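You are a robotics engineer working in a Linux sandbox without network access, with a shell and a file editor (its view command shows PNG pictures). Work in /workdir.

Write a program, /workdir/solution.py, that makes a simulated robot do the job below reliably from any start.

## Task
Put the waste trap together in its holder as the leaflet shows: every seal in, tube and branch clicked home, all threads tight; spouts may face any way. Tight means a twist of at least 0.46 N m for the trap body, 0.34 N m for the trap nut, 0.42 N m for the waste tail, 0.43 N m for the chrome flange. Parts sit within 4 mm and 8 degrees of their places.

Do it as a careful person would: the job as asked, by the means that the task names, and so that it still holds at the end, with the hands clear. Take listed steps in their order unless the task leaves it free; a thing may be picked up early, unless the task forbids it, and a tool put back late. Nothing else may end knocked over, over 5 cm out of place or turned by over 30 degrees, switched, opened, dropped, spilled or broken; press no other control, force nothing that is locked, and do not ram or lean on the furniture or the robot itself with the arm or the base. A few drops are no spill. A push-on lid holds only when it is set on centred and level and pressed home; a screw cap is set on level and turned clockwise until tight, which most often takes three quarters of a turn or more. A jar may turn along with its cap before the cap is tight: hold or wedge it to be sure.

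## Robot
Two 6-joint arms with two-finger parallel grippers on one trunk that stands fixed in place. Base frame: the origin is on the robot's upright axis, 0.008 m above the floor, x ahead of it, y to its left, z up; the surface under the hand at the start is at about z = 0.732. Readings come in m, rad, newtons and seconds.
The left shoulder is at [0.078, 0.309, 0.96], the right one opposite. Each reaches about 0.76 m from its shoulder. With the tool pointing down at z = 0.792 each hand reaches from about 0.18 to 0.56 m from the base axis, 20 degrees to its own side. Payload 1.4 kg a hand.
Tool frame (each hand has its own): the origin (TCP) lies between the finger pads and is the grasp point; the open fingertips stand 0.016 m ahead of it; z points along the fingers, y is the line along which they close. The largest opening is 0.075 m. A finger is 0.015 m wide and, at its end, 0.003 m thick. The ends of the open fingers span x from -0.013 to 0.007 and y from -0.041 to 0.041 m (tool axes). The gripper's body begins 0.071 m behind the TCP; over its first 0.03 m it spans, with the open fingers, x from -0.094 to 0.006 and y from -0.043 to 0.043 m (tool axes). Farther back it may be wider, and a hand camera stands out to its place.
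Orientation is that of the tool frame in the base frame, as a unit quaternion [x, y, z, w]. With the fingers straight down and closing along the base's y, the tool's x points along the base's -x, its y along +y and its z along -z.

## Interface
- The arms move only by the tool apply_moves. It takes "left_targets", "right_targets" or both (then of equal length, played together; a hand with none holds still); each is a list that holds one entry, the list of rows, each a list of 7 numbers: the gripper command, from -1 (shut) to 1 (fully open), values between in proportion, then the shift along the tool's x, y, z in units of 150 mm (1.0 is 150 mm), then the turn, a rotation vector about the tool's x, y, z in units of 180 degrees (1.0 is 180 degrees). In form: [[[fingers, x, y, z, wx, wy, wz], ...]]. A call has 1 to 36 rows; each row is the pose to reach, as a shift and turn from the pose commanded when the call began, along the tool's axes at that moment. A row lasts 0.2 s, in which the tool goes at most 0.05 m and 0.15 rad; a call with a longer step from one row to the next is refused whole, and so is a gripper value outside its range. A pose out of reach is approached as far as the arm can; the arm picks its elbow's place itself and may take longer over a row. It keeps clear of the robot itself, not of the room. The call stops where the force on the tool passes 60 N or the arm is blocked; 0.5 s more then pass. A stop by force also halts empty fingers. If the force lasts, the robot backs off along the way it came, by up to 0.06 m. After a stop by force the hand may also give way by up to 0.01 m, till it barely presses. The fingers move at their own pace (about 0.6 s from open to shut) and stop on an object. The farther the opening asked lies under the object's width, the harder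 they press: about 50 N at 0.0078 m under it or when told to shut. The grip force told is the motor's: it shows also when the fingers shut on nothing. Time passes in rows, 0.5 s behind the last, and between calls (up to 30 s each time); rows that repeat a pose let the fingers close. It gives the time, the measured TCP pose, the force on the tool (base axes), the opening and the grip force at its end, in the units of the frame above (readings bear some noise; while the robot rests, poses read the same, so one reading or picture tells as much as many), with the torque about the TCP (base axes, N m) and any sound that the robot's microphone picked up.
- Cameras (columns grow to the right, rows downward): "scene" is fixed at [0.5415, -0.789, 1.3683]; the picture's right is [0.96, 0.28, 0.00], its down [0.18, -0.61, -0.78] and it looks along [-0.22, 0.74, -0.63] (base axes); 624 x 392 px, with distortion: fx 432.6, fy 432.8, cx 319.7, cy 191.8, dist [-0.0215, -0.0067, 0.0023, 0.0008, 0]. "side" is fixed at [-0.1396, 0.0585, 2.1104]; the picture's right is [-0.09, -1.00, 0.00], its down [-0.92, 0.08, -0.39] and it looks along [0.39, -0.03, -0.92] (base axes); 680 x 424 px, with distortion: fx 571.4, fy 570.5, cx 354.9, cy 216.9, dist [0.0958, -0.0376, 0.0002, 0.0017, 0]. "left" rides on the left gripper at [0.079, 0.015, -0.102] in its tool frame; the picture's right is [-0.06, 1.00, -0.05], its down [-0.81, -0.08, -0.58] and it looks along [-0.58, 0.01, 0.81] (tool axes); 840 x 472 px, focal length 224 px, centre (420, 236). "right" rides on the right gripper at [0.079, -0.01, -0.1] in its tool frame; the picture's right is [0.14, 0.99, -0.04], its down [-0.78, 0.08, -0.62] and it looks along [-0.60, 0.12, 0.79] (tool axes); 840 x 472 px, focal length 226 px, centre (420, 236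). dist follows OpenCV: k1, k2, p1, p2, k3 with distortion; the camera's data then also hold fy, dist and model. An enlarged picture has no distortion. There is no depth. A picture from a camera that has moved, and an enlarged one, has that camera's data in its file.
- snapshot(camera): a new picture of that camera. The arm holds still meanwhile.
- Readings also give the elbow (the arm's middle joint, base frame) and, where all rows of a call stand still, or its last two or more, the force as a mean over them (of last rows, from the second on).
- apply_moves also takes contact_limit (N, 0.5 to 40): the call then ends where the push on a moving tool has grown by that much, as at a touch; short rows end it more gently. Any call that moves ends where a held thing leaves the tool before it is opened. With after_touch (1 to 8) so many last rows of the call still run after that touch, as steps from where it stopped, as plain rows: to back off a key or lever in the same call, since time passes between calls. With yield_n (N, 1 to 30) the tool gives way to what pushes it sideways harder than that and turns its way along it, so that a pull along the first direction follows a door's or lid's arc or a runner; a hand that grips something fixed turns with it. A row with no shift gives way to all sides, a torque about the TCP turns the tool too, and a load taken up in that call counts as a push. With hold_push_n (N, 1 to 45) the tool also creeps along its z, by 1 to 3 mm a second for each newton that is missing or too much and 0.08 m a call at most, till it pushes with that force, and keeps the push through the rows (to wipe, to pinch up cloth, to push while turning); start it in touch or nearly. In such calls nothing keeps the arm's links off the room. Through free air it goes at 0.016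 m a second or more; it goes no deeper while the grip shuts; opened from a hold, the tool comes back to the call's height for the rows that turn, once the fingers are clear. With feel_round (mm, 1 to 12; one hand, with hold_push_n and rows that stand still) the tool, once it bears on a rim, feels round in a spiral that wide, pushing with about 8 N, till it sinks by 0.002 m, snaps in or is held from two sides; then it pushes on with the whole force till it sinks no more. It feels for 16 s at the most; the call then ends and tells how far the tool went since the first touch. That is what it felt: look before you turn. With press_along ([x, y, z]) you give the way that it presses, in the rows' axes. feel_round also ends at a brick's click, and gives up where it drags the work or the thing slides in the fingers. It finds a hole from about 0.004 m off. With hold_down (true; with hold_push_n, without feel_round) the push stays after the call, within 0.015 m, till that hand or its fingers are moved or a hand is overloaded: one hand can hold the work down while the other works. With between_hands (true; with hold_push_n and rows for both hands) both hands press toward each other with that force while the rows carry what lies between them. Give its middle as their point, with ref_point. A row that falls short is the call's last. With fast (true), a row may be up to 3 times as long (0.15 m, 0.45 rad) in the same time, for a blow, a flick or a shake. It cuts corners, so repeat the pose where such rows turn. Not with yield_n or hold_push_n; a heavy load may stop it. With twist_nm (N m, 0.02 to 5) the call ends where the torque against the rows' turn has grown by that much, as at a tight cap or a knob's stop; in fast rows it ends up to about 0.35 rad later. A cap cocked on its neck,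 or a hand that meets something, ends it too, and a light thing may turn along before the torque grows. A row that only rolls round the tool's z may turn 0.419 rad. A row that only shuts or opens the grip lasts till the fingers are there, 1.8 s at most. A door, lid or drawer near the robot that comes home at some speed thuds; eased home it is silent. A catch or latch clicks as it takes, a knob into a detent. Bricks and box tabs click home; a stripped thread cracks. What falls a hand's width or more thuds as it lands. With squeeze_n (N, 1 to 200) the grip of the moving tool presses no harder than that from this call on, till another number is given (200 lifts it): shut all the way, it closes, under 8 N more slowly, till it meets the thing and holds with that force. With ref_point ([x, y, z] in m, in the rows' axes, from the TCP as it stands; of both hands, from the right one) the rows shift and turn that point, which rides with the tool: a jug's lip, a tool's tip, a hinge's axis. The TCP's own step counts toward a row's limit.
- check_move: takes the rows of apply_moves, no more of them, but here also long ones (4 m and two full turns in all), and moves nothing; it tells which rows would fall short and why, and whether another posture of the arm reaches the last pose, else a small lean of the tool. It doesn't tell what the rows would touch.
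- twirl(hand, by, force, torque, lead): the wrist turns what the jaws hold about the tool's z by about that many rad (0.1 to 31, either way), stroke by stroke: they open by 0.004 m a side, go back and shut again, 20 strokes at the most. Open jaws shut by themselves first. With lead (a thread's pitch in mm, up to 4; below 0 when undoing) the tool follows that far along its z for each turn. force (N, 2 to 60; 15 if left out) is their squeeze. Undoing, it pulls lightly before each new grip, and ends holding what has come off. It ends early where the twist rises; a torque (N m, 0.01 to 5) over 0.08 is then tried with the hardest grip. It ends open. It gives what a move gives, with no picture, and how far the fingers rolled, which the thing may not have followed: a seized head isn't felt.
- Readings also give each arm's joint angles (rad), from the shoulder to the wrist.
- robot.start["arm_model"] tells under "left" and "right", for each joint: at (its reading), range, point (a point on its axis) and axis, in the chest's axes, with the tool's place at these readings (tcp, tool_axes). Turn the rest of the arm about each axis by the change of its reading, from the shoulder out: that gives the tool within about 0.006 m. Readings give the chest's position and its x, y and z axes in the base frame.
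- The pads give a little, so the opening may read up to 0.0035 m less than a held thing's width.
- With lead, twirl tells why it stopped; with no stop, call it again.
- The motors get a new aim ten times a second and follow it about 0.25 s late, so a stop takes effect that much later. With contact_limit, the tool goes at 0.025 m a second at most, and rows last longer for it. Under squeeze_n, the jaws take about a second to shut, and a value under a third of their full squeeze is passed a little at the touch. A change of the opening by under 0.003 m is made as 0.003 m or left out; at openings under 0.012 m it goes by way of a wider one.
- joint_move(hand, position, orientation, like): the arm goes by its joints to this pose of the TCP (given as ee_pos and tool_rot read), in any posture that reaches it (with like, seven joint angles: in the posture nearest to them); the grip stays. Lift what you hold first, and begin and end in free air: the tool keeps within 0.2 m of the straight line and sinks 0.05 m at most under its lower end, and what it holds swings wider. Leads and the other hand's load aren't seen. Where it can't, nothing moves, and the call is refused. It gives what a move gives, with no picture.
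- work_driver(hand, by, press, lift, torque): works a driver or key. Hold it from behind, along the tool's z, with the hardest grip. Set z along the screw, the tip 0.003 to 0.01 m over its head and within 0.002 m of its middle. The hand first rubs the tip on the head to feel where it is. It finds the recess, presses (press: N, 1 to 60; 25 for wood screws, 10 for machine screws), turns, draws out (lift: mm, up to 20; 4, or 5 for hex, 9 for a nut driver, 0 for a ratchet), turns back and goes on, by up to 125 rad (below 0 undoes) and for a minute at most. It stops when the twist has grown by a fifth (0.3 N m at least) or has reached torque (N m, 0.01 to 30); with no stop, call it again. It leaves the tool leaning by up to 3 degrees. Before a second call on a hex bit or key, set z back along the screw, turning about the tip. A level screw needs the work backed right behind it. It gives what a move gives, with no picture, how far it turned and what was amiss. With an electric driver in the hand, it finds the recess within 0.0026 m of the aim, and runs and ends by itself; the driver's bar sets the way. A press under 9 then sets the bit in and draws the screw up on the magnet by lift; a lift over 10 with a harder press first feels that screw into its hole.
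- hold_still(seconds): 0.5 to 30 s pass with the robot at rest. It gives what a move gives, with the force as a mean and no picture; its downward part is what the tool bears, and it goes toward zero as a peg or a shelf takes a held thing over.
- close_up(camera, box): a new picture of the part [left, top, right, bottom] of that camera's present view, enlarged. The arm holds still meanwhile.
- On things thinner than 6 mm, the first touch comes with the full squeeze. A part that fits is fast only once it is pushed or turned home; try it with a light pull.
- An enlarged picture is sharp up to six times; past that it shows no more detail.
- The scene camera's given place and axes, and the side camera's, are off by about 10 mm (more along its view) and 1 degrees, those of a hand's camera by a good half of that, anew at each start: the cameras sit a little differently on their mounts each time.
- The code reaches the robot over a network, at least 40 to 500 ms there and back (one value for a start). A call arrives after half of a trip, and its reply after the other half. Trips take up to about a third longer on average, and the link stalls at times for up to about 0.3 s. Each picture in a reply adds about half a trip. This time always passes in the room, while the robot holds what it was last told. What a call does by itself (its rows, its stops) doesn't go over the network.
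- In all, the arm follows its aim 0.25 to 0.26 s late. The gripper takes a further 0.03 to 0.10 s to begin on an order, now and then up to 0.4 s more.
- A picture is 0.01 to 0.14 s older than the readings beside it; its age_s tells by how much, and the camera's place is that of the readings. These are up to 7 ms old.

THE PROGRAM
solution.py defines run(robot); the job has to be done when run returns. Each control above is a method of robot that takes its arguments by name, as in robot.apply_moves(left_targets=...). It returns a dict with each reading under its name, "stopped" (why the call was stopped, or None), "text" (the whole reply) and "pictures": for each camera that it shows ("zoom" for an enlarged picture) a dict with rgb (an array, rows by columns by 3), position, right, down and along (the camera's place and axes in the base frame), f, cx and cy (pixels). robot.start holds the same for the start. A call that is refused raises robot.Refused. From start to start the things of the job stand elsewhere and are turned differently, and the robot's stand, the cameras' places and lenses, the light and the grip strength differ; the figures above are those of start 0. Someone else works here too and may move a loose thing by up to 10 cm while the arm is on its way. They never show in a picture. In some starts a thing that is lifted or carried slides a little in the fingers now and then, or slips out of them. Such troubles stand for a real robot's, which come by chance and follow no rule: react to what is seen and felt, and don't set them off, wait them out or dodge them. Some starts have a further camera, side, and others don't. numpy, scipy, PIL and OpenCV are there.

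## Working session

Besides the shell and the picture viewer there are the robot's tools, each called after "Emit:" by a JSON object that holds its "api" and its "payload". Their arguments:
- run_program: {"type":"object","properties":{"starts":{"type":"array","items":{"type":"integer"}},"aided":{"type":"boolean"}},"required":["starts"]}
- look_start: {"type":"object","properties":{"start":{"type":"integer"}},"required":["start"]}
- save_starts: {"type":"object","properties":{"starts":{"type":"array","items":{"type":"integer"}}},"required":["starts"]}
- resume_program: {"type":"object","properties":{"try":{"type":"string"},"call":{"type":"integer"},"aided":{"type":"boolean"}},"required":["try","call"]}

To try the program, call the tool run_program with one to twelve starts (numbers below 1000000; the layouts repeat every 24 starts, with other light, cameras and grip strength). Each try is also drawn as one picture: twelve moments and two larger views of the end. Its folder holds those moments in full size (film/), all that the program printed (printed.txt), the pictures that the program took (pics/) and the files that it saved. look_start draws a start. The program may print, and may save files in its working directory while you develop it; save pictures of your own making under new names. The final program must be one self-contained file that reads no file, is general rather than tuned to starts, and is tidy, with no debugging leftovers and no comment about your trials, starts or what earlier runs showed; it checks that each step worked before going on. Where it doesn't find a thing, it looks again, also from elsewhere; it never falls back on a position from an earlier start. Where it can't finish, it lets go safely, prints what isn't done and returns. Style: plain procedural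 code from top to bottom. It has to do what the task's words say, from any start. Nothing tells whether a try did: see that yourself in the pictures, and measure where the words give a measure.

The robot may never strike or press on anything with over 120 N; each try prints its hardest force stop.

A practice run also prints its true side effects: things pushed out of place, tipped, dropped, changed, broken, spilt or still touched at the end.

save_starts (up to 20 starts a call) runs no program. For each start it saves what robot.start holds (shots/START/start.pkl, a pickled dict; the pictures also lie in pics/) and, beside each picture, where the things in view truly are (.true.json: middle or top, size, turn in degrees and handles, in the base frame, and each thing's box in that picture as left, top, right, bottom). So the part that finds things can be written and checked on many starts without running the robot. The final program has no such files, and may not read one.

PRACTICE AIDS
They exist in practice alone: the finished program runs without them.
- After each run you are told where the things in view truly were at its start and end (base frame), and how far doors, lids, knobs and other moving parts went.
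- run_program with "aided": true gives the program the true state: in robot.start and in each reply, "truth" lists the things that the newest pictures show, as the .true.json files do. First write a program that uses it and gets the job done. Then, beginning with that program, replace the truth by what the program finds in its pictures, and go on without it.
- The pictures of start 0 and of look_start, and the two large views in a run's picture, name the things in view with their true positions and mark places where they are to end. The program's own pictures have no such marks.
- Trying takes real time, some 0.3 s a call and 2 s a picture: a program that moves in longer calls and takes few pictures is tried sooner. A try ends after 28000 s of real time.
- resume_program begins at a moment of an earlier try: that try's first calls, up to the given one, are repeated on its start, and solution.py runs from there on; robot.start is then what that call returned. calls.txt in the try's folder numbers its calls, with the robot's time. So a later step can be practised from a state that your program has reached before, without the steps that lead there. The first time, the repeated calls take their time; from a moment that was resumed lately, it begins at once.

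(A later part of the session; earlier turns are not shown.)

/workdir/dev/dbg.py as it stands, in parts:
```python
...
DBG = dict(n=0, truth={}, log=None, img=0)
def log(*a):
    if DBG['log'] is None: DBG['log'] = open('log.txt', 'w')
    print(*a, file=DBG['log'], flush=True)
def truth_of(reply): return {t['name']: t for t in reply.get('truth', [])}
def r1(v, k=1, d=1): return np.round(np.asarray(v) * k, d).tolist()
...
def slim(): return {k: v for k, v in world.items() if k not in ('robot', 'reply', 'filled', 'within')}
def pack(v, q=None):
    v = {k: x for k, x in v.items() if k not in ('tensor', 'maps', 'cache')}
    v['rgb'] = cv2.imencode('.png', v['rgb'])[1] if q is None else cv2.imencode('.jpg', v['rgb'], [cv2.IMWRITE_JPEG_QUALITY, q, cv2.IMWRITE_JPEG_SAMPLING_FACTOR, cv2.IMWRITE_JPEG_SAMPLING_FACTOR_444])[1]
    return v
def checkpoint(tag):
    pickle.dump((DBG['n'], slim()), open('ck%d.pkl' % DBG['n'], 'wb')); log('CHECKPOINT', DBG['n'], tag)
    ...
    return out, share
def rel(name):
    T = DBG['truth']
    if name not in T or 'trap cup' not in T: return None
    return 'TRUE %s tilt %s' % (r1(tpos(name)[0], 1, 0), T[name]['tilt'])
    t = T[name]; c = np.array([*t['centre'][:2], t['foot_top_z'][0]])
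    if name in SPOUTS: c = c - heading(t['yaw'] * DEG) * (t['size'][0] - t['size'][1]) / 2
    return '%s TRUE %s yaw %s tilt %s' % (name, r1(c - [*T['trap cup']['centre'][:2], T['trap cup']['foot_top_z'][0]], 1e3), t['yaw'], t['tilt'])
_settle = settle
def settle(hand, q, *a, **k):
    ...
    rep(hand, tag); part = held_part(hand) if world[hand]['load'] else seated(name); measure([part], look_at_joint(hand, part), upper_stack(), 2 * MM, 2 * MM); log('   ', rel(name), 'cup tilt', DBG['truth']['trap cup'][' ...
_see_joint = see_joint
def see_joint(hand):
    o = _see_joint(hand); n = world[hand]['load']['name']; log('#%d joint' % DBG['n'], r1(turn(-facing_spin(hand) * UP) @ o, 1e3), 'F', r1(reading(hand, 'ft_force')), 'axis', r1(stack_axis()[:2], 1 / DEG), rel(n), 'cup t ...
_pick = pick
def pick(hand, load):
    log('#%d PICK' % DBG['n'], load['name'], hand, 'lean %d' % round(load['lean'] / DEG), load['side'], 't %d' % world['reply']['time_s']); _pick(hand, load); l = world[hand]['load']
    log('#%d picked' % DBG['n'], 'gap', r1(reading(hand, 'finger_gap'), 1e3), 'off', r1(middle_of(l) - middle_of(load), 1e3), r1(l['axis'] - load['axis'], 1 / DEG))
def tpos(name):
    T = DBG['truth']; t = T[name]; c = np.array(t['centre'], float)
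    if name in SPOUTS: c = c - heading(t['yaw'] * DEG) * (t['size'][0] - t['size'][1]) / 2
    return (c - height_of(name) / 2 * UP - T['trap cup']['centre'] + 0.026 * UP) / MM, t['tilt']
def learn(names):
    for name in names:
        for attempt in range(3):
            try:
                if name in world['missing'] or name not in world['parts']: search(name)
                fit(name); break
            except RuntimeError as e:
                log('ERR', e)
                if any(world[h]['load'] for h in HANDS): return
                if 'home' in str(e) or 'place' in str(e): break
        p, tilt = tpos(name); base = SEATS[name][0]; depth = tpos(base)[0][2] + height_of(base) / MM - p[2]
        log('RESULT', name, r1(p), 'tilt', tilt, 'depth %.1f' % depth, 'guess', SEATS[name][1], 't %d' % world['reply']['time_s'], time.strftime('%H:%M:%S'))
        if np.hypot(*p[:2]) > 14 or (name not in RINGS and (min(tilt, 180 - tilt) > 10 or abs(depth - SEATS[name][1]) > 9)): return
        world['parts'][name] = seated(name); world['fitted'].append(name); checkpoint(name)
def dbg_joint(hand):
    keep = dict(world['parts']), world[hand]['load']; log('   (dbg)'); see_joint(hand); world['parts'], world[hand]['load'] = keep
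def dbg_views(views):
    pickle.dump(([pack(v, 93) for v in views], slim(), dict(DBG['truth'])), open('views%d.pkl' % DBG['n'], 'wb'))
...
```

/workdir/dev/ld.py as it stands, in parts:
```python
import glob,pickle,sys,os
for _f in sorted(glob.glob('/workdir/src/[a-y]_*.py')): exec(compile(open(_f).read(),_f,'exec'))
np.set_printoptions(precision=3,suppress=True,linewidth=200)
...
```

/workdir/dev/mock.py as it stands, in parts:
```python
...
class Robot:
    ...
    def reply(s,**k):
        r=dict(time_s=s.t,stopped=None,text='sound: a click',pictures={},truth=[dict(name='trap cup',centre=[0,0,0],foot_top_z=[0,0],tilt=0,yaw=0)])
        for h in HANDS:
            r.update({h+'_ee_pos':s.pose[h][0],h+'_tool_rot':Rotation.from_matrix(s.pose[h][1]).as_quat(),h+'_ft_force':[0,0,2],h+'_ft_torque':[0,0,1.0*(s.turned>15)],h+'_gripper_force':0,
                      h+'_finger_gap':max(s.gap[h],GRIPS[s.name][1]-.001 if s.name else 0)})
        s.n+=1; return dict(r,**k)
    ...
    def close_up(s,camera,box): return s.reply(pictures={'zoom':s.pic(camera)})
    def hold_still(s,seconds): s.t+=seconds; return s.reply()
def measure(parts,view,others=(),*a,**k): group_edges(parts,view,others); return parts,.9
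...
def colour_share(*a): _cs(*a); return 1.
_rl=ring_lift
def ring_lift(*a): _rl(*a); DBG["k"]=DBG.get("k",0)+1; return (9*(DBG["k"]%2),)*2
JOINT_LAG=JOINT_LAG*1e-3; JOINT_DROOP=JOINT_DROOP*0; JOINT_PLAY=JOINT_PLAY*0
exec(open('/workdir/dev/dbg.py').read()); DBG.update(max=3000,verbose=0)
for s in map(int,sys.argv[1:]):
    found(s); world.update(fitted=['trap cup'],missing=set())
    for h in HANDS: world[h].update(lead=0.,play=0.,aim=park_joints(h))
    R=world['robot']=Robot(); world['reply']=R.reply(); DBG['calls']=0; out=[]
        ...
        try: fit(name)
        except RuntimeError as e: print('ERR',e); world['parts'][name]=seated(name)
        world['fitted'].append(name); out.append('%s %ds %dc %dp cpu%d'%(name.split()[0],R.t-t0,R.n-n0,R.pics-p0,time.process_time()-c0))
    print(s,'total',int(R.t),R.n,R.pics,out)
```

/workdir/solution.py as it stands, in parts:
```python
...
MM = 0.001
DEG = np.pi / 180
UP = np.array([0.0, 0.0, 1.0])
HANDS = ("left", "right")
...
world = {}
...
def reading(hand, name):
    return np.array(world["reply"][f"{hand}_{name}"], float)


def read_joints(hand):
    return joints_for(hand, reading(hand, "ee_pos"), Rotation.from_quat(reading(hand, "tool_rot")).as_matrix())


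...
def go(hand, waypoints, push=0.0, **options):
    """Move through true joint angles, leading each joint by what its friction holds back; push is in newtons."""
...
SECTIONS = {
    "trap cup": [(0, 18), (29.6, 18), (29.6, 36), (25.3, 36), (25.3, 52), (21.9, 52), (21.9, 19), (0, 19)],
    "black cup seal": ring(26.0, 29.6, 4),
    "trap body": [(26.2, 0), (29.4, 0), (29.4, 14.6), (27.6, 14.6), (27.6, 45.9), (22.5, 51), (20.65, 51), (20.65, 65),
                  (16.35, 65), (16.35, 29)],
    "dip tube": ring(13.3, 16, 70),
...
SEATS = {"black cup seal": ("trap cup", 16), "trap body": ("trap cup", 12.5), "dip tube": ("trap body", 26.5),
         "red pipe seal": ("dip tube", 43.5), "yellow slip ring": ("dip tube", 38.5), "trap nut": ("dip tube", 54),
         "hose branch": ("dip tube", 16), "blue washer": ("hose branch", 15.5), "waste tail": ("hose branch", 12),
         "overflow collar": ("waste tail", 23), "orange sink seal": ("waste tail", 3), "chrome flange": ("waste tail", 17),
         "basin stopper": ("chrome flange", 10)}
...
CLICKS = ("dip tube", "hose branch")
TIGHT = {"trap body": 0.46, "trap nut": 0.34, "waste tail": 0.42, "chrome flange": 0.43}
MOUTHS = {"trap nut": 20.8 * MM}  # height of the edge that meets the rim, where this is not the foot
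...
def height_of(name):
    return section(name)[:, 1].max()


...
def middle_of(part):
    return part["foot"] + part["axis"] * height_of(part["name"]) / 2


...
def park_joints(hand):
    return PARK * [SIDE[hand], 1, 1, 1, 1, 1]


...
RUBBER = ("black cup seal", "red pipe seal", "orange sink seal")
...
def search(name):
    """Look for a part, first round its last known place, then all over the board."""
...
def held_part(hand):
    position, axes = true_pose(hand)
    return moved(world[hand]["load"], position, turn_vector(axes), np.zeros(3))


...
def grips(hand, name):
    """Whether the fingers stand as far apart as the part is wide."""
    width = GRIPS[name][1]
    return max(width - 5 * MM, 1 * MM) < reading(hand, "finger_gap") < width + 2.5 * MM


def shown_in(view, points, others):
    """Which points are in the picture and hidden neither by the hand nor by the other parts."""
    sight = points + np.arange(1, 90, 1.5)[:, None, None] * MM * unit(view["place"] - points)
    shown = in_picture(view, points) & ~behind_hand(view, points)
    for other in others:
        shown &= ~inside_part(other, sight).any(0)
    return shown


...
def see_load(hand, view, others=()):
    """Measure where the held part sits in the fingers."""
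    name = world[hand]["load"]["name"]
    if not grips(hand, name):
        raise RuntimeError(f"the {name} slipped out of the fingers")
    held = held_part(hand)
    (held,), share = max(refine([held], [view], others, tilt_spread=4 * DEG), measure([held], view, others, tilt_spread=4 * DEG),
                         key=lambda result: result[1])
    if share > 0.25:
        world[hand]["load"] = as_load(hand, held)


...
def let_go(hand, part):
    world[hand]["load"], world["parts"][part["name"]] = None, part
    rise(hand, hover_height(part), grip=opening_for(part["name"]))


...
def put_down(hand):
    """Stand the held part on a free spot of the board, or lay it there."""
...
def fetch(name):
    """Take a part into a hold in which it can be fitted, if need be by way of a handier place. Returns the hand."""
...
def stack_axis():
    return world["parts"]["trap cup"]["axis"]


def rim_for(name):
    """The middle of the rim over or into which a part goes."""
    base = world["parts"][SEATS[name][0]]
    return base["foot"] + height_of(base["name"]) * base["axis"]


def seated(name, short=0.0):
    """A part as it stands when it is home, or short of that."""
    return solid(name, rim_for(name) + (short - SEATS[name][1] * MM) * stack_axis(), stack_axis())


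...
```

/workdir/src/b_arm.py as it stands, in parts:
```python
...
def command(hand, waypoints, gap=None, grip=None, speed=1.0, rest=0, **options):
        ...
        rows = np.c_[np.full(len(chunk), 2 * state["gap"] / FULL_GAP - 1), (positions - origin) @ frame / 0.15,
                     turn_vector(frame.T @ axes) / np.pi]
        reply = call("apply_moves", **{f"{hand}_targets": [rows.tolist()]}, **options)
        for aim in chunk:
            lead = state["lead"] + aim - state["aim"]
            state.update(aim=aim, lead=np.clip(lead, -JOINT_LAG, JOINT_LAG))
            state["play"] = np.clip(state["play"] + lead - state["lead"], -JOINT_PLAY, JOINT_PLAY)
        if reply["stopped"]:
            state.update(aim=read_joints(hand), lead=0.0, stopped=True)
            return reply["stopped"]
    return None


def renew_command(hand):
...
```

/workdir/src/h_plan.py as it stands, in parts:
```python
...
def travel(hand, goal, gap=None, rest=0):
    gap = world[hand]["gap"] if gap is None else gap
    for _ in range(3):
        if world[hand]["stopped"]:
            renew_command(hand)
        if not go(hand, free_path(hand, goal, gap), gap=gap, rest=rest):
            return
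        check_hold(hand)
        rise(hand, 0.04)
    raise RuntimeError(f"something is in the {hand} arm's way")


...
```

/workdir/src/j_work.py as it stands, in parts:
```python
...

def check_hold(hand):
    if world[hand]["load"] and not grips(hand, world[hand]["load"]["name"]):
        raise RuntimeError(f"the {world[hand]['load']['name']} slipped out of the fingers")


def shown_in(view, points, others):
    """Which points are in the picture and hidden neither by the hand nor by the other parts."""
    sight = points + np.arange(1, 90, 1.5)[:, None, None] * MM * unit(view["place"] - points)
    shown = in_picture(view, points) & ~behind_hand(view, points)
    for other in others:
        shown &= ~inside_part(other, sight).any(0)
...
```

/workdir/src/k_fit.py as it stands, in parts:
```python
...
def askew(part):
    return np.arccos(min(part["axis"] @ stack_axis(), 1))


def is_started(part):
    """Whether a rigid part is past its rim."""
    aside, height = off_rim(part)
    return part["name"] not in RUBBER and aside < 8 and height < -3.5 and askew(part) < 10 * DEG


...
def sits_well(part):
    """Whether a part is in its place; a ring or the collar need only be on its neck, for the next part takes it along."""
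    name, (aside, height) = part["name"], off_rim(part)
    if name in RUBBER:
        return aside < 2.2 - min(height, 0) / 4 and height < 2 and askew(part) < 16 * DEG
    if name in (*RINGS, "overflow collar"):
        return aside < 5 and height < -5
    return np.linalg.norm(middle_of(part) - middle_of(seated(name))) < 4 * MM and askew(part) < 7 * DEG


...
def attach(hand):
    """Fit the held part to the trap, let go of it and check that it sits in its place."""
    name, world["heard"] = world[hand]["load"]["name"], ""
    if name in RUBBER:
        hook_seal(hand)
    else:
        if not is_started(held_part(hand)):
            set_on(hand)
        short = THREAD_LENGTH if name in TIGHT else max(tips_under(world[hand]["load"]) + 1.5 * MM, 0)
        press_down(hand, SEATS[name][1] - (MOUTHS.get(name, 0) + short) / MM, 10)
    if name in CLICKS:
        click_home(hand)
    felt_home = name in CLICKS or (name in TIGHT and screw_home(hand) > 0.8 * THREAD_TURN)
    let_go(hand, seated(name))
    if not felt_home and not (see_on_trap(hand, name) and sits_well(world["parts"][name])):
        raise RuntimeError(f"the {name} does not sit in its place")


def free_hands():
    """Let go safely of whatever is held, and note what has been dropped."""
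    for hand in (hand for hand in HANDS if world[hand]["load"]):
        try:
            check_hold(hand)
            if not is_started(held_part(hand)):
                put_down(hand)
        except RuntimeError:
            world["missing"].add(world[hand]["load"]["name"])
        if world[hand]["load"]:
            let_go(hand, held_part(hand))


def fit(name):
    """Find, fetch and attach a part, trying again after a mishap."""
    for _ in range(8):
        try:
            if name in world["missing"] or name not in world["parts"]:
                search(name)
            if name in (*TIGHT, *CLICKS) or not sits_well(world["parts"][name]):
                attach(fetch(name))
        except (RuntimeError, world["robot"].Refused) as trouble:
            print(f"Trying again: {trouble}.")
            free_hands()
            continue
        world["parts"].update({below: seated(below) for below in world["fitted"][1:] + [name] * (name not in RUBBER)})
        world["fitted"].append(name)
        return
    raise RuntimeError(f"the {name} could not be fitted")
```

```bash
cd /workdir && cat > dev/ed.py <<'E'
def sub(path, old, new, count=1):
    path = path if '/' in path else '/workdir/src/' + path + '.py'
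    s=open(path).read(); assert old in s, (path, old); open(path,'w').write(s.replace(old,new,count))
def between(path, a, b, new):
    path = path if '/' in path else '/workdir/src/' + path + '.py'
    s=open(path).read(); i=s.index(a); j=s.index(b,i) if b else len(s); open(path,'w').write(s[:i]+new+s[j:])
E
python3 - <<'E'
exec(open('/workdir/dev/ed.py').read())
sub('b_arm','''            state.update(aim=read_joints(hand), lead=0.0, stopped=True)
            return reply["stopped"]
''','''            state.update(aim=read_joints(hand), lead=0.0, stopped=True)
        check_hold(hand)
        if reply["stopped"]:
            return reply["stopped"]
''')
between('j_work','def check_hold','def shown_in','''def check_hold(hand):
    load = world[hand]["load"]
    if load and world[hand]["gap"] == 0 and not grips(hand, load["name"]):
        if world["reply"]["stopped"] or reading(hand, "finger_gap") < 1.2 * MM:
            world["missing"].add(load["name"])
            let_go(hand, held_part(hand))
            raise RuntimeError(f"the {load['name']} slipped out of the fingers")


''')
sub('j_work','''    check_hold(hand)
    held = held_part(hand)''','''    held = held_part(hand)''')
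sub('h_plan','''        check_hold(hand)
''','')
sub('k_fit','''        check_hold(hand)
        turned''','        turned')
sub('k_fit','''            check_hold(hand)
''','')
sub('k_fit','np.arccos(min(part["axis"] @ stack_axis(), 1))','np.arccos(np.clip(part["axis"] @ stack_axis(), -1, 1))')
sub('k_fit','aside < 2.2 - min(height, 0) / 4 and','aside < (2.2 if height > -5 else 5) and')
sub('k_fit','''+ short) / MM, 10)
''','''+ short) / MM, 10)
        world["parts"].update({below: seated(below) for below in world["fitted"][1:]})
''')
between('k_fit','def free_hands',None,'''def free_hands():
    """Let go safely of whatever is held."""
    for hand in (hand for hand in HANDS if world[hand]["load"]):
        if is_started(held_part(hand)):
            let_go(hand, held_part(hand))
        else:
            put_down(hand)


def fit(name):
    """Find, fetch and attach a part, trying again after a mishap."""
    patience = world["reply"]["time_s"] + 600
    for _ in range(8):
        try:
            free_hands()
            if name in world["missing"] or name not in world["parts"]:
                search(name)
            if name in (*TIGHT, *CLICKS) or not sits_well(world["parts"][name]):
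                attach(fetch(name))
            if name not in RUBBER:
                world["parts"][name] = seated(name)
            world["fitted"].append(name)
            return
        except (RuntimeError, world["robot"].Refused) as trouble:
            print(f"Mishap: {trouble}.")
        if world["reply"]["time_s"] > patience:
            break
    raise RuntimeError(f"the {name} could not be fitted")
''')
between('/workdir/dev/dbg.py','_see_joint = see_joint','_pick = pick','''_see_joint = see_joint
def see_joint(hand):
    _see_joint(hand); n = world[hand]['load']['name']; h = held_part(hand); o = h['foot'] + MOUTHS.get(n, 0) * h['axis'] - rim_for(n)
    log('#%d joint' % DBG['n'], r1(o, 1e3), round(askew(h) / DEG), 'F', r1(reading(hand, 'ft_force'), 1, 0), 'ax', r1(stack_axis()[:2], 1 / DEG), rel(n))
_locate_ring = locate_ring
def locate_ring(part, view, others, *a, **k):
    out, share = _locate_ring(part, view, others, *a, **k); os.makedirs('m', exist_ok=True); DBG['img'] += 1
    pickle.dump(dict(view=pack(view, 93), before=[part], after=[out], others=others, share=share, truth=dict(DBG['truth']), ring=rim_for(part['name'])), open('m/%03d_%d.pkl' % (DBG['n'], DBG['img']), 'wb'))
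    return out, share
def yaws(): return 'yaws %s' % [DBG['truth'].get(n, {}).get('yaw') for n in ('trap cup', 'hose branch') if n in world['fitted']]
''')
between('/workdir/dev/dbg.py','def rel(name)','_settle = settle','''def rel(name):
    T = DBG['truth']
    if name not in T or name not in SEATS or 'trap cup' not in T or SEATS[name][0] not in T: return ''
    base = SEATS[name][0]
    return 'T %s t%s ct%s' % (r1(tpos(name)[0] - tpos(base)[0] - height_of(base) / MM * UP, 1, 0), T[name]['tilt'], T[base]['tilt'])
''')
between('/workdir/dev/dbg.py','def learn(names)','def dbg_joint','''_print = print
def print(*a, **k):
    if 'file' in k: _print(*a, **k)
    else: log('#%d ERR' % DBG['n'], *a)
_fit = fit
def fit(name):
    try: _fit(name)
    finally: log('RESULT', name, rel(name), 'seat', SEATS[name][1], 't %d' % world['reply']['time_s'], time.strftime('%H:%M:%S'))
    checkpoint(name)
''')
E
cat > dev/e12.py <<'E'
_survey = survey
def survey():
    s = int(os.getcwd().split('start')[-1]); f = '/workdir/dev/sv/%d.pkl' % s
    DBG.update(max=1300, verbose=0, w=200); DBG['truth'].update(truth_of(world['reply']))
    if os.path.exists(f):
        w = pickle.load(open(f, 'rb'))[1]; world.update({k: w[k] for k in ('board', 'parts', 'bars')})
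        for h in HANDS: world[h]['fit'] = w[h]['fit']; go(h, [park_joints(h)], gap=.05)
    else:
        views = _survey(); pickle.dump((0, slim()), open('sv.pkl', 'wb')); dbg_views(views)
        T = DBG['truth']; log('SURVEY', {n: (round(float(np.linalg.norm((middle_of(p) - T[n]['centre'])[:2])) * 1e3), round(float(p['score']), 2)) for n, p in world['parts'].items() if n in T}, 'lacking', [n for n in SECTIONS if n not in world['parts']])
    log('BEGIN', time.strftime('%H:%M:%S')); checkpoint('survey')
E
cat > dev/mk.sh <<'E'
#!/bin/sh
# usage: mk.sh dev/eN.py  -> solution.py = src + debug hooks + experiment
cd /workdir; cat src/[a-z]_*.py dev/dbg.py "$@" > solution.py; python3 -m py_compile solution.py
E
python3 - <<'E'
exec(open('/workdir/dev/ed.py').read())
m='/workdir/dev/mock.py'
sub(m,"text='sound: a click'","text='heard: snap' if s.name in CLICKS and world['left']['load'] is None and s.n%5==0 or s.name in CLICKS and s.n%7==0 else ''")
between(m,'_rl=ring_lift','JOINT_LAG=','''_lr=locate_ring
def locate_ring(p,*a): return p,.9
''')
sub(m,"    def hold_still","    def joint_move(s,hand,position,orientation,like): return s.reply()\n    def hold_still")
sub(m,"h+'_gripper_force':0,","h+'_gripper_force':0,h+'_joint angles':[0]*7,")
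sub(m,"missing=set())","missing=set(),heard='')")
sub(m,"play=0.,","play=0.,stopped=True,")
sub(m,"print('ERR',e); world['parts'][name]=seated(name)\n        world['fitted'].append(name); out","_print('ERR',e); world['parts'][name]=seated(name); world['fitted'].append(name)\n        out")
sub(m,"    print(s,'total'","    _print(s,'total'")
E
timeout 500 python3 dev/mock.py 9 3; grep ERR /tmp/mock/log.txt | head
```

```text
9 total 707 373 79 ['black 20s 19c 7p cpu0', 'trap 110s 43c 5p cpu1', 'dip 60s 38c 8p cpu4', 'red 25s 19c 7p cpu0', 'yellow 28s 22c 6p cpu0', 'trap 113s 46c 6p cpu1', 'hose 21s 17c 5p cpu0', 'blue 25s 18c 6p cpu0', 'waste 111s 45c 5p cpu1', 'overflow 28s 20c 6p cpu0', 'orange 22s 18c 7p cpu0', 'chrome 118s 50c 5p cpu1', 'basin 21s 17c 6p cpu0']
3 total 695 368 82 ['black 20s 19c 7p cpu0', 'trap 103s 39c 5p cpu1', 'dip 50s 36c 8p cpu3', 'red 20s 18c 7p cpu0', 'yellow 23s 21c 6p cpu0', 'trap 105s 40c 6p cpu1', 'hose 22s 17c 5p cpu0', 'blue 20s 17c 6p cpu0', 'waste 107s 41c 5p cpu1', 'overflow 58s 41c 9p cpu1', 'orange 25s 19c 7p cpu0', 'chrome 113s 42c 5p cpu1', 'basin 22s 17c 6p cpu0']
```

```bash
cd /workdir && sh dev/mk.sh dev/e12.py
```

```text
(no output)
```

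Emit:
{"api": "run_program", "payload": {"starts": [0,1,2,3,5,12,13,14,15,16,17,20], "aided": true}}

```text
start 0: the program crashed; ended at 10 s after 4 calls; force stops 0; side effects: none; picture: runs/030_start0/film.png
truly, at the start (base frame, m): black cup seal middle [0.354, 0.116, 0.753], turned -95.0 degrees; red pipe seal middle [0.469, 0.196, 0.753], turned -106.0 degrees; yellow slip ring middle [0.292, -0.231, 0.753], turned -83.0 degrees; blue washer middle [0.368, -0.338, 0.753], turned 91.0 degrees; overflow collar middle [0.471, -0.38, 0.753], turned -71.0 degrees; orange sink seal middle [0.379, 0.215, 0.754], turned -108.0 degrees; basin stopper middle [0.462, 0.126, 0.757], turned 157.0 degrees; trap body middle [0.453, -0.124, 0.775], turned -47.0 degrees; dip tube middle [0.563, 0.231, 0.759], turned -1.0 degrees; trap nut middle [0.309, -0.168, 0.755], turned -14.0 degrees; hose branch middle [0.526, 0.086, 0.771], turned -9.0 degrees; waste tail middle [0.463, 0.345, 0.764], turned -130.0 degrees; chrome flange middle [0.352, -0.079, 0.757], turned 10.0 degrees; trap cup middle [0.459, -0.029, 0.769], turned -101.0 degrees; green work board middle [0.417, -0.021, 0.745], turned -101.0 degrees; numbered head middle [0.643, 0.528, 0.841], turned -101.0 degrees
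truly, at the end (base frame, m): black cup seal middle [0.354, 0.116, 0.753], turned -95.0 degrees; red pipe seal middle [0.469, 0.196, 0.753], turned -106.0 degrees; yellow slip ring middle [0.292, -0.231, 0.753], turned -83.0 degrees; blue washer middle [0.368, -0.338, 0.753], turned 91.0 degrees; overflow collar middle [0.471, -0.38, 0.753], turned -71.0 degrees; orange sink seal middle [0.379, 0.215, 0.754], turned -108.0 degrees; basin stopper middle [0.462, 0.126, 0.757], turned 157.0 degrees; trap body middle [0.453, -0.124, 0.775], turned -47.0 degrees; dip tube middle [0.563, 0.231, 0.759], turned -1.0 degrees; trap nut middle [0.309, -0.168, 0.755], turned -14.0 degrees; hose branch middle [0.526, 0.086, 0.771], turned -9.0 degrees; waste tail middle [0.463, 0.345, 0.764], turned -130.0 degrees; chrome flange middle [0.352, -0.079, 0.757], turned 10.0 degrees; green work board middle [0.417, -0.021, 0.745], turned -101.0 degrees; trap cup middle [0.459, -0.029, 0.769], turned -101.0 degrees; leaflet middle [0.711, -0.079, 0.865], turned -100.0 degrees
Traceback (most recent call last):
  File "solution.py", line 1989, in fit
    try: _fit(name)
         ~~~~^^^^^^
  File "solution.py", line 1892, in fit
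    attach(fetch(name))
           ~~~~~^^^^^^
  File "solution.py", line 1552, in fetch
    pick(hand, load)
    ~~~~^^^^^^^^^^^^
  File "solution.py", line 1977, in pick
    log('#%d PICK' % DBG['n'], load['name'], hand, 'lean %d' % round(load['lean'] / DEG), load['side'], 't %d' % world['reply']['time_s']); _pick(hand, load); l = world[hand]['load']
                                                                                                                                            ~~~~~^^^^^^^^^^^^
  File "solution.py", line 1452, in pick
    if not see_part(hand, name):
           ~~~~~~~~^^^^^^^^^^^^
  File "solution.py", line 1410, in see_part
    view, share = look(hand, box_around(part, 0.016)), 0.0
                  ~~~~^^^^^^^^^^^^^^^^^^^^^^^^^^^^^^^
  File "solution.py", line 340, in look
    return locate_camera(dict(hand=hand, rgb=picture["rgb"], f=picture["f"], gap=float(reading(hand, "finger_gap")),
                                                                                       ~~~~~~~^^^^^^^^^^^^^^^^^^^^
  File "solution.py", line 117, in reading
    return np.array(world["reply"][f"{hand}_{name}"], float)
                    ~~~~~~~~~~~~~~^^^^^^^^^^^^^^^^^^
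KeyError: 'right_finger_gap'

During handling of the above exception, another exception occurred:

Traceback (most recent call last):
  File "solution.py", line 1909, in run
    fit(name)
    ~~~^^^^^^
  File "solution.py", line 1990, in fit
    finally: log('RESULT', name, rel(name), 'seat', SEATS[name][1], 't %d' % world['reply']['time_s'], time.strftime('%H:%M:%S'))
                                                                             ~~~~~~~~~~~~~~^^^^^^^^^^
KeyError: 'time_s'

start 1: the program crashed; ended at 10 s after 4 calls; force stops 0; side effects: none; picture: runs/030_start1/film.png
truly, at the start (base frame, m): black cup seal middle [0.468, 0.067, 0.757], turned -88.0 degrees; red pipe seal middle [0.575, 0.152, 0.757], turned -90.0 degrees; yellow slip ring middle [0.414, -0.285, 0.757], turned 69.0 degrees; blue washer middle [0.5, -0.389, 0.757], turned 98.0 degrees; overflow collar middle [0.577, -0.43, 0.757], turned -177.0 degrees; orange sink seal middle [0.478, 0.164, 0.758], turned -114.0 degrees; basin stopper middle [0.664, 0.26, 0.761], turned -2.0 degrees; trap body middle [0.398, 0.0, 0.779], turned 30.0 degrees; dip tube middle [0.725, 0.091, 0.763], turned -132.0 degrees; trap nut middle [0.577, -0.224, 0.759], turned -39.0 degrees; hose branch middle [0.406, -0.149, 0.775], turned -70.0 degrees; waste tail middle [0.546, 0.283, 0.768], turned -39.0 degrees; chrome flange middle [0.342, -0.351, 0.761], turned -30.0 degrees; green work board middle [0.535, -0.071, 0.749], turned -98.0 degrees; trap cup middle [0.577, -0.078, 0.773], turned -98.0 degrees
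truly, at the end (base frame, m): black cup seal middle [0.468, 0.067, 0.757], turned -88.0 degrees; red pipe seal middle [0.575, 0.152, 0.757], turned -90.0 degrees; yellow slip ring middle [0.414, -0.285, 0.757], turned 69.0 degrees; blue washer middle [0.5, -0.389, 0.757], turned 98.0 degrees; overflow collar middle [0.577, -0.43, 0.757], turned -177.0 degrees; orange sink seal middle [0.478, 0.164, 0.758], turned -114.0 degrees; basin stopper middle [0.664, 0.26, 0.761], turned -2.0 degrees; trap body middle [0.398, 0.0, 0.779], turned 30.0 degrees; dip tube middle [0.725, 0.091, 0.763], turned -132.0 degrees; trap nut middle [0.577, -0.224, 0.759], turned -39.0 degrees; hose branch middle [0.406, -0.149, 0.775], turned -70.0 degrees; waste tail middle [0.546, 0.283, 0.768], turned -39.0 degrees; chrome flange middle [0.342, -0.351, 0.761], turned -30.0 degrees; green work board middle [0.535, -0.071, 0.749], turned -98.0 degrees; trap cup middle [0.577, -0.078, 0.773], turned -98.0 degrees; scrap tray middle [0.702, 0.378, 0.747], turned -80.0 degrees
Traceback (most recent call last):
  File "solution.py", line 1989, in fit
    try: _fit(name)
         ~~~~^^^^^^
  File "solution.py", line 1892, in fit
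    attach(fetch(name))
           ~~~~~^^^^^^
  File "solution.py", line 1552, in fetch
    pick(hand, load)
    ~~~~^^^^^^^^^^^^
  File "solution.py", line 1977, in pick
    log('#%d PICK' % DBG['n'], load['name'], hand, 'lean %d' % round(load['lean'] / DEG), load['side'], 't %d' % world['reply']['time_s']); _pick(hand, load); l = world[hand]['load']
                                                                                                                                            ~~~~~^^^^^^^^^^^^
  File "solution.py", line 1452, in pick
    if not see_part(hand, name):
           ~~~~~~~~^^^^^^^^^^^^
  File "solution.py", line 1410, in see_part
    view, share = look(hand, box_around(part, 0.016)), 0.0
                  ~~~~^^^^^^^^^^^^^^^^^^^^^^^^^^^^^^^
  File "solution.py", line 340, in look
    return locate_camera(dict(hand=hand, rgb=picture["rgb"], f=picture["f"], gap=float(reading(hand, "finger_gap")),
                                                                                       ~~~~~~~^^^^^^^^^^^^^^^^^^^^
  File "solution.py", line 117, in reading
    return np.array(world["reply"][f"{hand}_{name}"], float)
                    ~~~~~~~~~~~~~~^^^^^^^^^^^^^^^^^^
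KeyError: 'right_finger_gap'

During handling of the above exception, another exception occurred:

Traceback (most recent call last):
  File "solution.py", line 1909, in run
    fit(name)
    ~~~^^^^^^
  File "solution.py", line 1990, in fit
    finally: log('RESULT', name, rel(name), 'seat', SEATS[name][1], 't %d' % world['reply']['time_s'], time.strftime('%H:%M:%S'))
                                                                             ~~~~~~~~~~~~~~^^^^^^^^^^
KeyError: 'time_s'

start 2: the program crashed; ended at 10 s after 4 calls; force stops 0; side effects: none; picture: runs/030_start2/film.png
truly, at the start (base frame, m): black cup seal middle [0.288, 0.15, 0.752], turned -68.0 degrees; red pipe seal middle [0.369, -0.192, 0.754], turned -83.0 degrees; yellow slip ring middle [0.361, 0.271, 0.752], turned 104.0 degrees; blue washer middle [0.485, -0.26, 0.752], turned 115.0 degrees; overflow collar middle [0.554, 0.019, 0.752], turned 3.0 degrees; orange sink seal middle [0.271, 0.249, 0.753], turned -65.0 degrees; basin stopper middle [0.346, 0.323, 0.756], turned 172.0 degrees; trap body middle [0.444, -0.068, 0.775], turned 38.0 degrees; dip tube middle [0.421, 0.227, 0.758], turned -69.0 degrees; trap nut middle [0.486, -0.149, 0.754], turned 29.0 degrees; hose branch middle [0.483, 0.36, 0.77], turned -131.0 degrees; waste tail middle [0.36, 0.169, 0.763], turned -79.0 degrees; chrome flange middle [0.284, 0.056, 0.756], turned 3.0 degrees; trap cup middle [0.447, 0.058, 0.768], turned -77.0 degrees; green work board middle [0.405, 0.049, 0.745], turned -77.0 degrees; leaflet middle [0.696, 0.074, 0.864], turned -78.0 degrees
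truly, at the end (base frame, m): black cup seal middle [0.288, 0.15, 0.752], turned -68.0 degrees; red pipe seal middle [0.369, -0.192, 0.754], turned -83.0 degrees; yellow slip ring middle [0.361, 0.271, 0.752], turned 104.0 degrees; blue washer middle [0.485, -0.26, 0.752], turned 115.0 degrees; overflow collar middle [0.554, 0.019, 0.752], turned 3.0 degrees; orange sink seal middle [0.271, 0.249, 0.753], turned -65.0 degrees; basin stopper middle [0.346, 0.323, 0.756], turned 172.0 degrees; trap body middle [0.444, -0.068, 0.775], turned 38.0 degrees; dip tube middle [0.421, 0.227, 0.758], turned -69.0 degrees; trap nut middle [0.486, -0.149, 0.754], turned 29.0 degrees; hose branch middle [0.483, 0.36, 0.77], turned -131.0 degrees; waste tail middle [0.36, 0.169, 0.763], turned -79.0 degrees; chrome flange middle [0.284, 0.056, 0.756], turned 3.0 degrees; green work board middle [0.405, 0.049, 0.745], turned -77.0 degrees; trap cup middle [0.447, 0.058, 0.768], turned -77.0 degrees; leaflet middle [0.696, 0.074, 0.864], turned -78.0 degrees
Traceback (most recent call last):
  File "solution.py", line 1989, in fit
    try: _fit(name)
         ~~~~^^^^^^
  File "solution.py", line 1892, in fit
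    attach(fetch(name))
           ~~~~~^^^^^^
  File "solution.py", line 1552, in fetch
    pick(hand, load)
    ~~~~^^^^^^^^^^^^
  File "solution.py", line 1977, in pick
    log('#%d PICK' % DBG['n'], load['name'], hand, 'lean %d' % round(load['lean'] / DEG), load['side'], 't %d' % world['reply']['time_s']); _pick(hand, load); l = world[hand]['load']
                                                                                                                                            ~~~~~^^^^^^^^^^^^
  File "solution.py", line 1452, in pick
    if not see_part(hand, name):
           ~~~~~~~~^^^^^^^^^^^^
  File "solution.py", line 1410, in see_part
    view, share = look(hand, box_around(part, 0.016)), 0.0
                  ~~~~^^^^^^^^^^^^^^^^^^^^^^^^^^^^^^^
  File "solution.py", line 340, in look
    return locate_camera(dict(hand=hand, rgb=picture["rgb"], f=picture["f"], gap=float(reading(hand, "finger_gap")),
                                                                                       ~~~~~~~^^^^^^^^^^^^^^^^^^^^
  File "solution.py", line 117, in reading
    return np.array(world["reply"][f"{hand}_{name}"], float)
                    ~~~~~~~~~~~~~~^^^^^^^^^^^^^^^^^^
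KeyError: 'left_finger_gap'

During handling of the above exception, another exception occurred:

Traceback (most recent call last):
  File "solution.py", line 1909, in run
    fit(name)
    ~~~^^^^^^
  File "solution.py", line 1990, in fit
    finally: log('RESULT', name, rel(name), 'seat', SEATS[name][1], 't %d' % world['reply']['time_s'], time.strftime('%H:%M:%S'))
                                                                             ~~~~~~~~~~~~~~^^^^^^^^^^
KeyError: 'time_s'

start 3: the program crashed; ended at 10 s after 4 calls; force stops 0; side effects: none; picture: runs/030_start3/film.png
truly, at the start (base frame, m): black cup seal middle [0.462, 0.212, 0.77], turned -91.0 degrees; red pipe seal middle [0.413, -0.141, 0.77], turned 76.0 degrees; yellow slip ring middle [0.574, 0.294, 0.77], turned 53.0 degrees; blue washer middle [0.48, 0.309, 0.77], turned -126.0 degrees; overflow collar middle [0.611, -0.23, 0.77], turned -174.0 degrees; orange sink seal middle [0.493, -0.242, 0.771], turned -115.0 degrees; basin stopper middle [0.507, 0.4, 0.774], turned 60.0 degrees; trap body middle [0.502, -0.088, 0.792], turned -98.0 degrees; dip tube middle [0.673, 0.227, 0.776], turned -116.0 degrees; trap nut middle [0.354, -0.252, 0.772], turned 63.0 degrees; hose branch middle [0.648, 0.365, 0.788], turned 107.0 degrees; waste tail middle [0.638, 0.161, 0.781], turned 11.0 degrees; chrome flange middle [0.449, 0.038, 0.774], turned -177.0 degrees; green work board middle [0.533, 0.075, 0.762], turned -99.0 degrees; trap cup middle [0.575, 0.068, 0.786], turned -99.0 degrees
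truly, at the end (base frame, m): black cup seal middle [0.462, 0.212, 0.77], turned -91.0 degrees; red pipe seal middle [0.413, -0.141, 0.77], turned 76.0 degrees; yellow slip ring middle [0.574, 0.294, 0.77], turned 53.0 degrees; blue washer middle [0.48, 0.309, 0.77], turned -126.0 degrees; overflow collar middle [0.611, -0.23, 0.77], turned -174.0 degrees; orange sink seal middle [0.493, -0.242, 0.771], turned -115.0 degrees; basin stopper middle [0.507, 0.4, 0.774], turned 60.0 degrees; trap body middle [0.502, -0.088, 0.792], turned -98.0 degrees; dip tube middle [0.673, 0.227, 0.776], turned -116.0 degrees; trap nut middle [0.354, -0.252, 0.772], turned 63.0 degrees; hose branch middle [0.648, 0.365, 0.788], turned 107.0 degrees; waste tail middle [0.638, 0.161, 0.781], turned 11.0 degrees; chrome flange middle [0.449, 0.038, 0.774], turned -177.0 degrees; green work board middle [0.533, 0.075, 0.762], turned -99.0 degrees; trap cup middle [0.575, 0.068, 0.786], turned -99.0 degrees; scrap tray middle [0.667, 0.517, 0.76], turned -109.0 degrees
Traceback (most recent call last):
  File "solution.py", line 1989, in fit
    try: _fit(name)
         ~~~~^^^^^^
  File "solution.py", line 1892, in fit
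    attach(fetch(name))
           ~~~~~^^^^^^
  File "solution.py", line 1552, in fetch
    pick(hand, load)
    ~~~~^^^^^^^^^^^^
  File "solution.py", line 1977, in pick
    log('#%d PICK' % DBG['n'], load['name'], hand, 'lean %d' % round(load['lean'] / DEG), load['side'], 't %d' % world['reply']['time_s']); _pick(hand, load); l = world[hand]['load']
                                                                                                                                            ~~~~~^^^^^^^^^^^^
  File "solution.py", line 1452, in pick
    if not see_part(hand, name):
           ~~~~~~~~^^^^^^^^^^^^
  File "solution.py", line 1410, in see_part
    view, share = look(hand, box_around(part, 0.016)), 0.0
                  ~~~~^^^^^^^^^^^^^^^^^^^^^^^^^^^^^^^
  File "solution.py", line 340, in look
    return locate_camera(dict(hand=hand, rgb=picture["rgb"], f=picture["f"], gap=float(reading(hand, "finger_gap")),
                                                                                       ~~~~~~~^^^^^^^^^^^^^^^^^^^^
  File "solution.py", line 117, in reading
    return np.array(world["reply"][f"{hand}_{name}"], float)
                    ~~~~~~~~~~~~~~^^^^^^^^^^^^^^^^^^
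KeyError: 'left_finger_gap'

During handling of the above exception, another exception occurred:

Traceback (most recent call last):
  File "solution.py", line 1909, in run
    fit(name)
    ~~~^^^^^^
  File "solution.py", line 1990, in fit
    finally: log('RESULT', name, rel(name), 'seat', SEATS[name][1], 't %d' % world['reply']['time_s'], time.strftime('%H:%M:%S'))
                                                                             ~~~~~~~~~~~~~~^^^^^^^^^^
KeyError: 'time_s'

start 5: the program crashed; ended at 10 s after 4 calls; force stops 0; side effects: none; picture: runs/030_start5/film.png
truly, at the start (base frame, m): black cup seal middle [0.415, 0.199, 0.752], turned -81.0 degrees; red pipe seal middle [0.462, -0.151, 0.753], turned 96.0 degrees; yellow slip ring middle [0.499, 0.311, 0.752], turned 96.0 degrees; blue washer middle [0.573, -0.23, 0.752], turned 94.0 degrees; overflow collar middle [0.678, -0.193, 0.752], turned 26.0 degrees; orange sink seal middle [0.402, 0.298, 0.753], turned 104.0 degrees; basin stopper middle [0.586, 0.442, 0.756], turned -57.0 degrees; trap body middle [0.572, -0.059, 0.775], turned 152.0 degrees; dip tube middle [0.587, 0.313, 0.758], turned -162.0 degrees; trap nut middle [0.43, 0.067, 0.754], turned 21.0 degrees; hose branch middle [0.493, 0.432, 0.77], turned -127.0 degrees; waste tail middle [0.647, 0.245, 0.763], turned -48.0 degrees; chrome flange middle [0.435, -0.22, 0.756], turned 139.0 degrees; green work board middle [0.521, 0.086, 0.745], turned -83.0 degrees; trap cup middle [0.563, 0.091, 0.768], turned -83.0 degrees
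truly, at the end (base frame, m): black cup seal middle [0.415, 0.199, 0.752], turned -81.0 degrees; red pipe seal middle [0.462, -0.151, 0.753], turned 96.0 degrees; yellow slip ring middle [0.499, 0.311, 0.752], turned 96.0 degrees; blue washer middle [0.573, -0.23, 0.752], turned 94.0 degrees; overflow collar middle [0.678, -0.193, 0.752], turned 26.0 degrees; orange sink seal middle [0.402, 0.298, 0.753], turned 104.0 degrees; basin stopper middle [0.586, 0.442, 0.756], turned -57.0 degrees; trap body middle [0.572, -0.059, 0.775], turned 152.0 degrees; dip tube middle [0.587, 0.313, 0.758], turned -162.0 degrees; trap nut middle [0.43, 0.067, 0.754], turned 21.0 degrees; hose branch middle [0.493, 0.432, 0.77], turned -127.0 degrees; waste tail middle [0.647, 0.245, 0.763], turned -48.0 degrees; chrome flange middle [0.435, -0.22, 0.756], turned 139.0 degrees; green work board middle [0.521, 0.086, 0.745], turned -83.0 degrees; trap cup middle [0.563, 0.091, 0.768], turned -83.0 degrees; leaflet middle [0.819, 0.122, 0.865], turned -82.0 degrees
Traceback (most recent call last):
  File "solution.py", line 1989, in fit
    try: _fit(name)
         ~~~~^^^^^^
  File "solution.py", line 1892, in fit
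    attach(fetch(name))
           ~~~~~^^^^^^
  File "solution.py", line 1552, in fetch
    pick(hand, load)
    ~~~~^^^^^^^^^^^^
  File "solution.py", line 1977, in pick
    log('#%d PICK' % DBG['n'], load['name'], hand, 'lean %d' % round(load['lean'] / DEG), load['side'], 't %d' % world['reply']['time_s']); _pick(hand, load); l = world[hand]['load']
                                                                                                                                            ~~~~~^^^^^^^^^^^^
  File "solution.py", line 1452, in pick
    if not see_part(hand, name):
           ~~~~~~~~^^^^^^^^^^^^
  File "solution.py", line 1410, in see_part
    view, share = look(hand, box_around(part, 0.016)), 0.0
                  ~~~~^^^^^^^^^^^^^^^^^^^^^^^^^^^^^^^
  File "solution.py", line 340, in look
    return locate_camera(dict(hand=hand, rgb=picture["rgb"], f=picture["f"], gap=float(reading(hand, "finger_gap")),
                                                                                       ~~~~~~~^^^^^^^^^^^^^^^^^^^^
  File "solution.py", line 117, in reading
    return np.array(world["reply"][f"{hand}_{name}"], float)
                    ~~~~~~~~~~~~~~^^^^^^^^^^^^^^^^^^
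KeyError: 'left_finger_gap'

During handling of the above exception, another exception occurred:

Traceback (most recent call last):
  File "solution.py", line 1909, in run
    fit(name)
    ~~~^^^^^^
  File "solution.py", line 1990, in fit
    finally: log('RESULT', name, rel(name), 'seat', SEATS[name][1], 't %d' % world['reply']['time_s'], time.strftime('%H:%M:%S'))
                                                                             ~~~~~~~~~~~~~~^^^^^^^^^^
KeyError: 'time_s'

start 12: the program crashed; ended at 7 s after 4 calls; force stops 0; side effects: none; picture: runs/030_start12/film.png
truly, at the start (base frame, m): black cup seal middle [0.364, 0.243, 0.764], turned 78.0 degrees; red pipe seal middle [0.441, -0.104, 0.765], turned -56.0 degrees; yellow slip ring middle [0.44, 0.365, 0.764], turned 92.0 degrees; blue washer middle [0.553, -0.172, 0.764], turned 115.0 degrees; overflow collar middle [0.665, -0.139, 0.764], turned -71.0 degrees; orange sink seal middle [0.345, 0.343, 0.765], turned -78.0 degrees; basin stopper middle [0.571, 0.345, 0.767], turned 160.0 degrees; trap body middle [0.371, 0.113, 0.786], turned -32.0 degrees; dip tube middle [0.452, 0.515, 0.77], turned -134.0 degrees; trap nut middle [0.454, 0.016, 0.766], turned -29.0 degrees; hose branch middle [0.29, 0.388, 0.782], turned -153.0 degrees; waste tail middle [0.255, 0.481, 0.775], turned -117.0 degrees; chrome flange middle [0.419, -0.204, 0.768], turned 46.0 degrees; numbered head middle [0.469, 0.735, 0.852], turned -78.0 degrees; tamper guard middle [0.469, 0.735, 0.851], turned -78.0 degrees; scrap tray middle [0.465, 0.629, 0.754], turned -93.0 degrees
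truly, at the end (base frame, m): black cup seal middle [0.364, 0.243, 0.764], turned 78.0 degrees; red pipe seal middle [0.441, -0.104, 0.765], turned -56.0 degrees; yellow slip ring middle [0.44, 0.365, 0.764], turned 92.0 degrees; blue washer middle [0.553, -0.172, 0.764], turned 115.0 degrees; overflow collar middle [0.665, -0.139, 0.764], turned -71.0 degrees; orange sink seal middle [0.345, 0.343, 0.765], turned -78.0 degrees; basin stopper middle [0.571, 0.345, 0.767], turned 160.0 degrees; trap body middle [0.371, 0.113, 0.786], turned -32.0 degrees; dip tube middle [0.452, 0.515, 0.77], turned -134.0 degrees; trap nut middle [0.454, 0.016, 0.766], turned -29.0 degrees; hose branch middle [0.29, 0.388, 0.782], turned -153.0 degrees; waste tail middle [0.255, 0.481, 0.775], turned -117.0 degrees; chrome flange middle [0.419, -0.204, 0.768], turned 46.0 degrees; green work board middle [0.478, 0.142, 0.756], turned -78.0 degrees; trap cup middle [0.52, 0.151, 0.78], turned -78.0 degrees; scrap tray middle [0.465, 0.629, 0.754], turned -93.0 degrees
Traceback (most recent call last):
  File "solution.py", line 1907, in run
    survey()
    ~~~~~~^^
  File "solution.py", line 2012, in survey
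    views = _survey(); pickle.dump((0, slim()), open('sv.pkl', 'wb')); dbg_views(views)
  File "solution.py", line 1255, in survey
    views.append(look(hand))
                 ~~~~^^^^^^
  File "solution.py", line 340, in look
    return locate_camera(dict(hand=hand, rgb=picture["rgb"], f=picture["f"], gap=float(reading(hand, "finger_gap")),
                                                                                       ~~~~~~~^^^^^^^^^^^^^^^^^^^^
  File "solution.py", line 117, in reading
    return np.array(world["reply"][f"{hand}_{name}"], float)
                    ~~~~~~~~~~~~~~^^^^^^^^^^^^^^^^^^
KeyError: 'left_finger_gap'

start 13: the program crashed; ended at 7 s after 4 calls; force stops 0; side effects: none; picture: runs/030_start13/film.png
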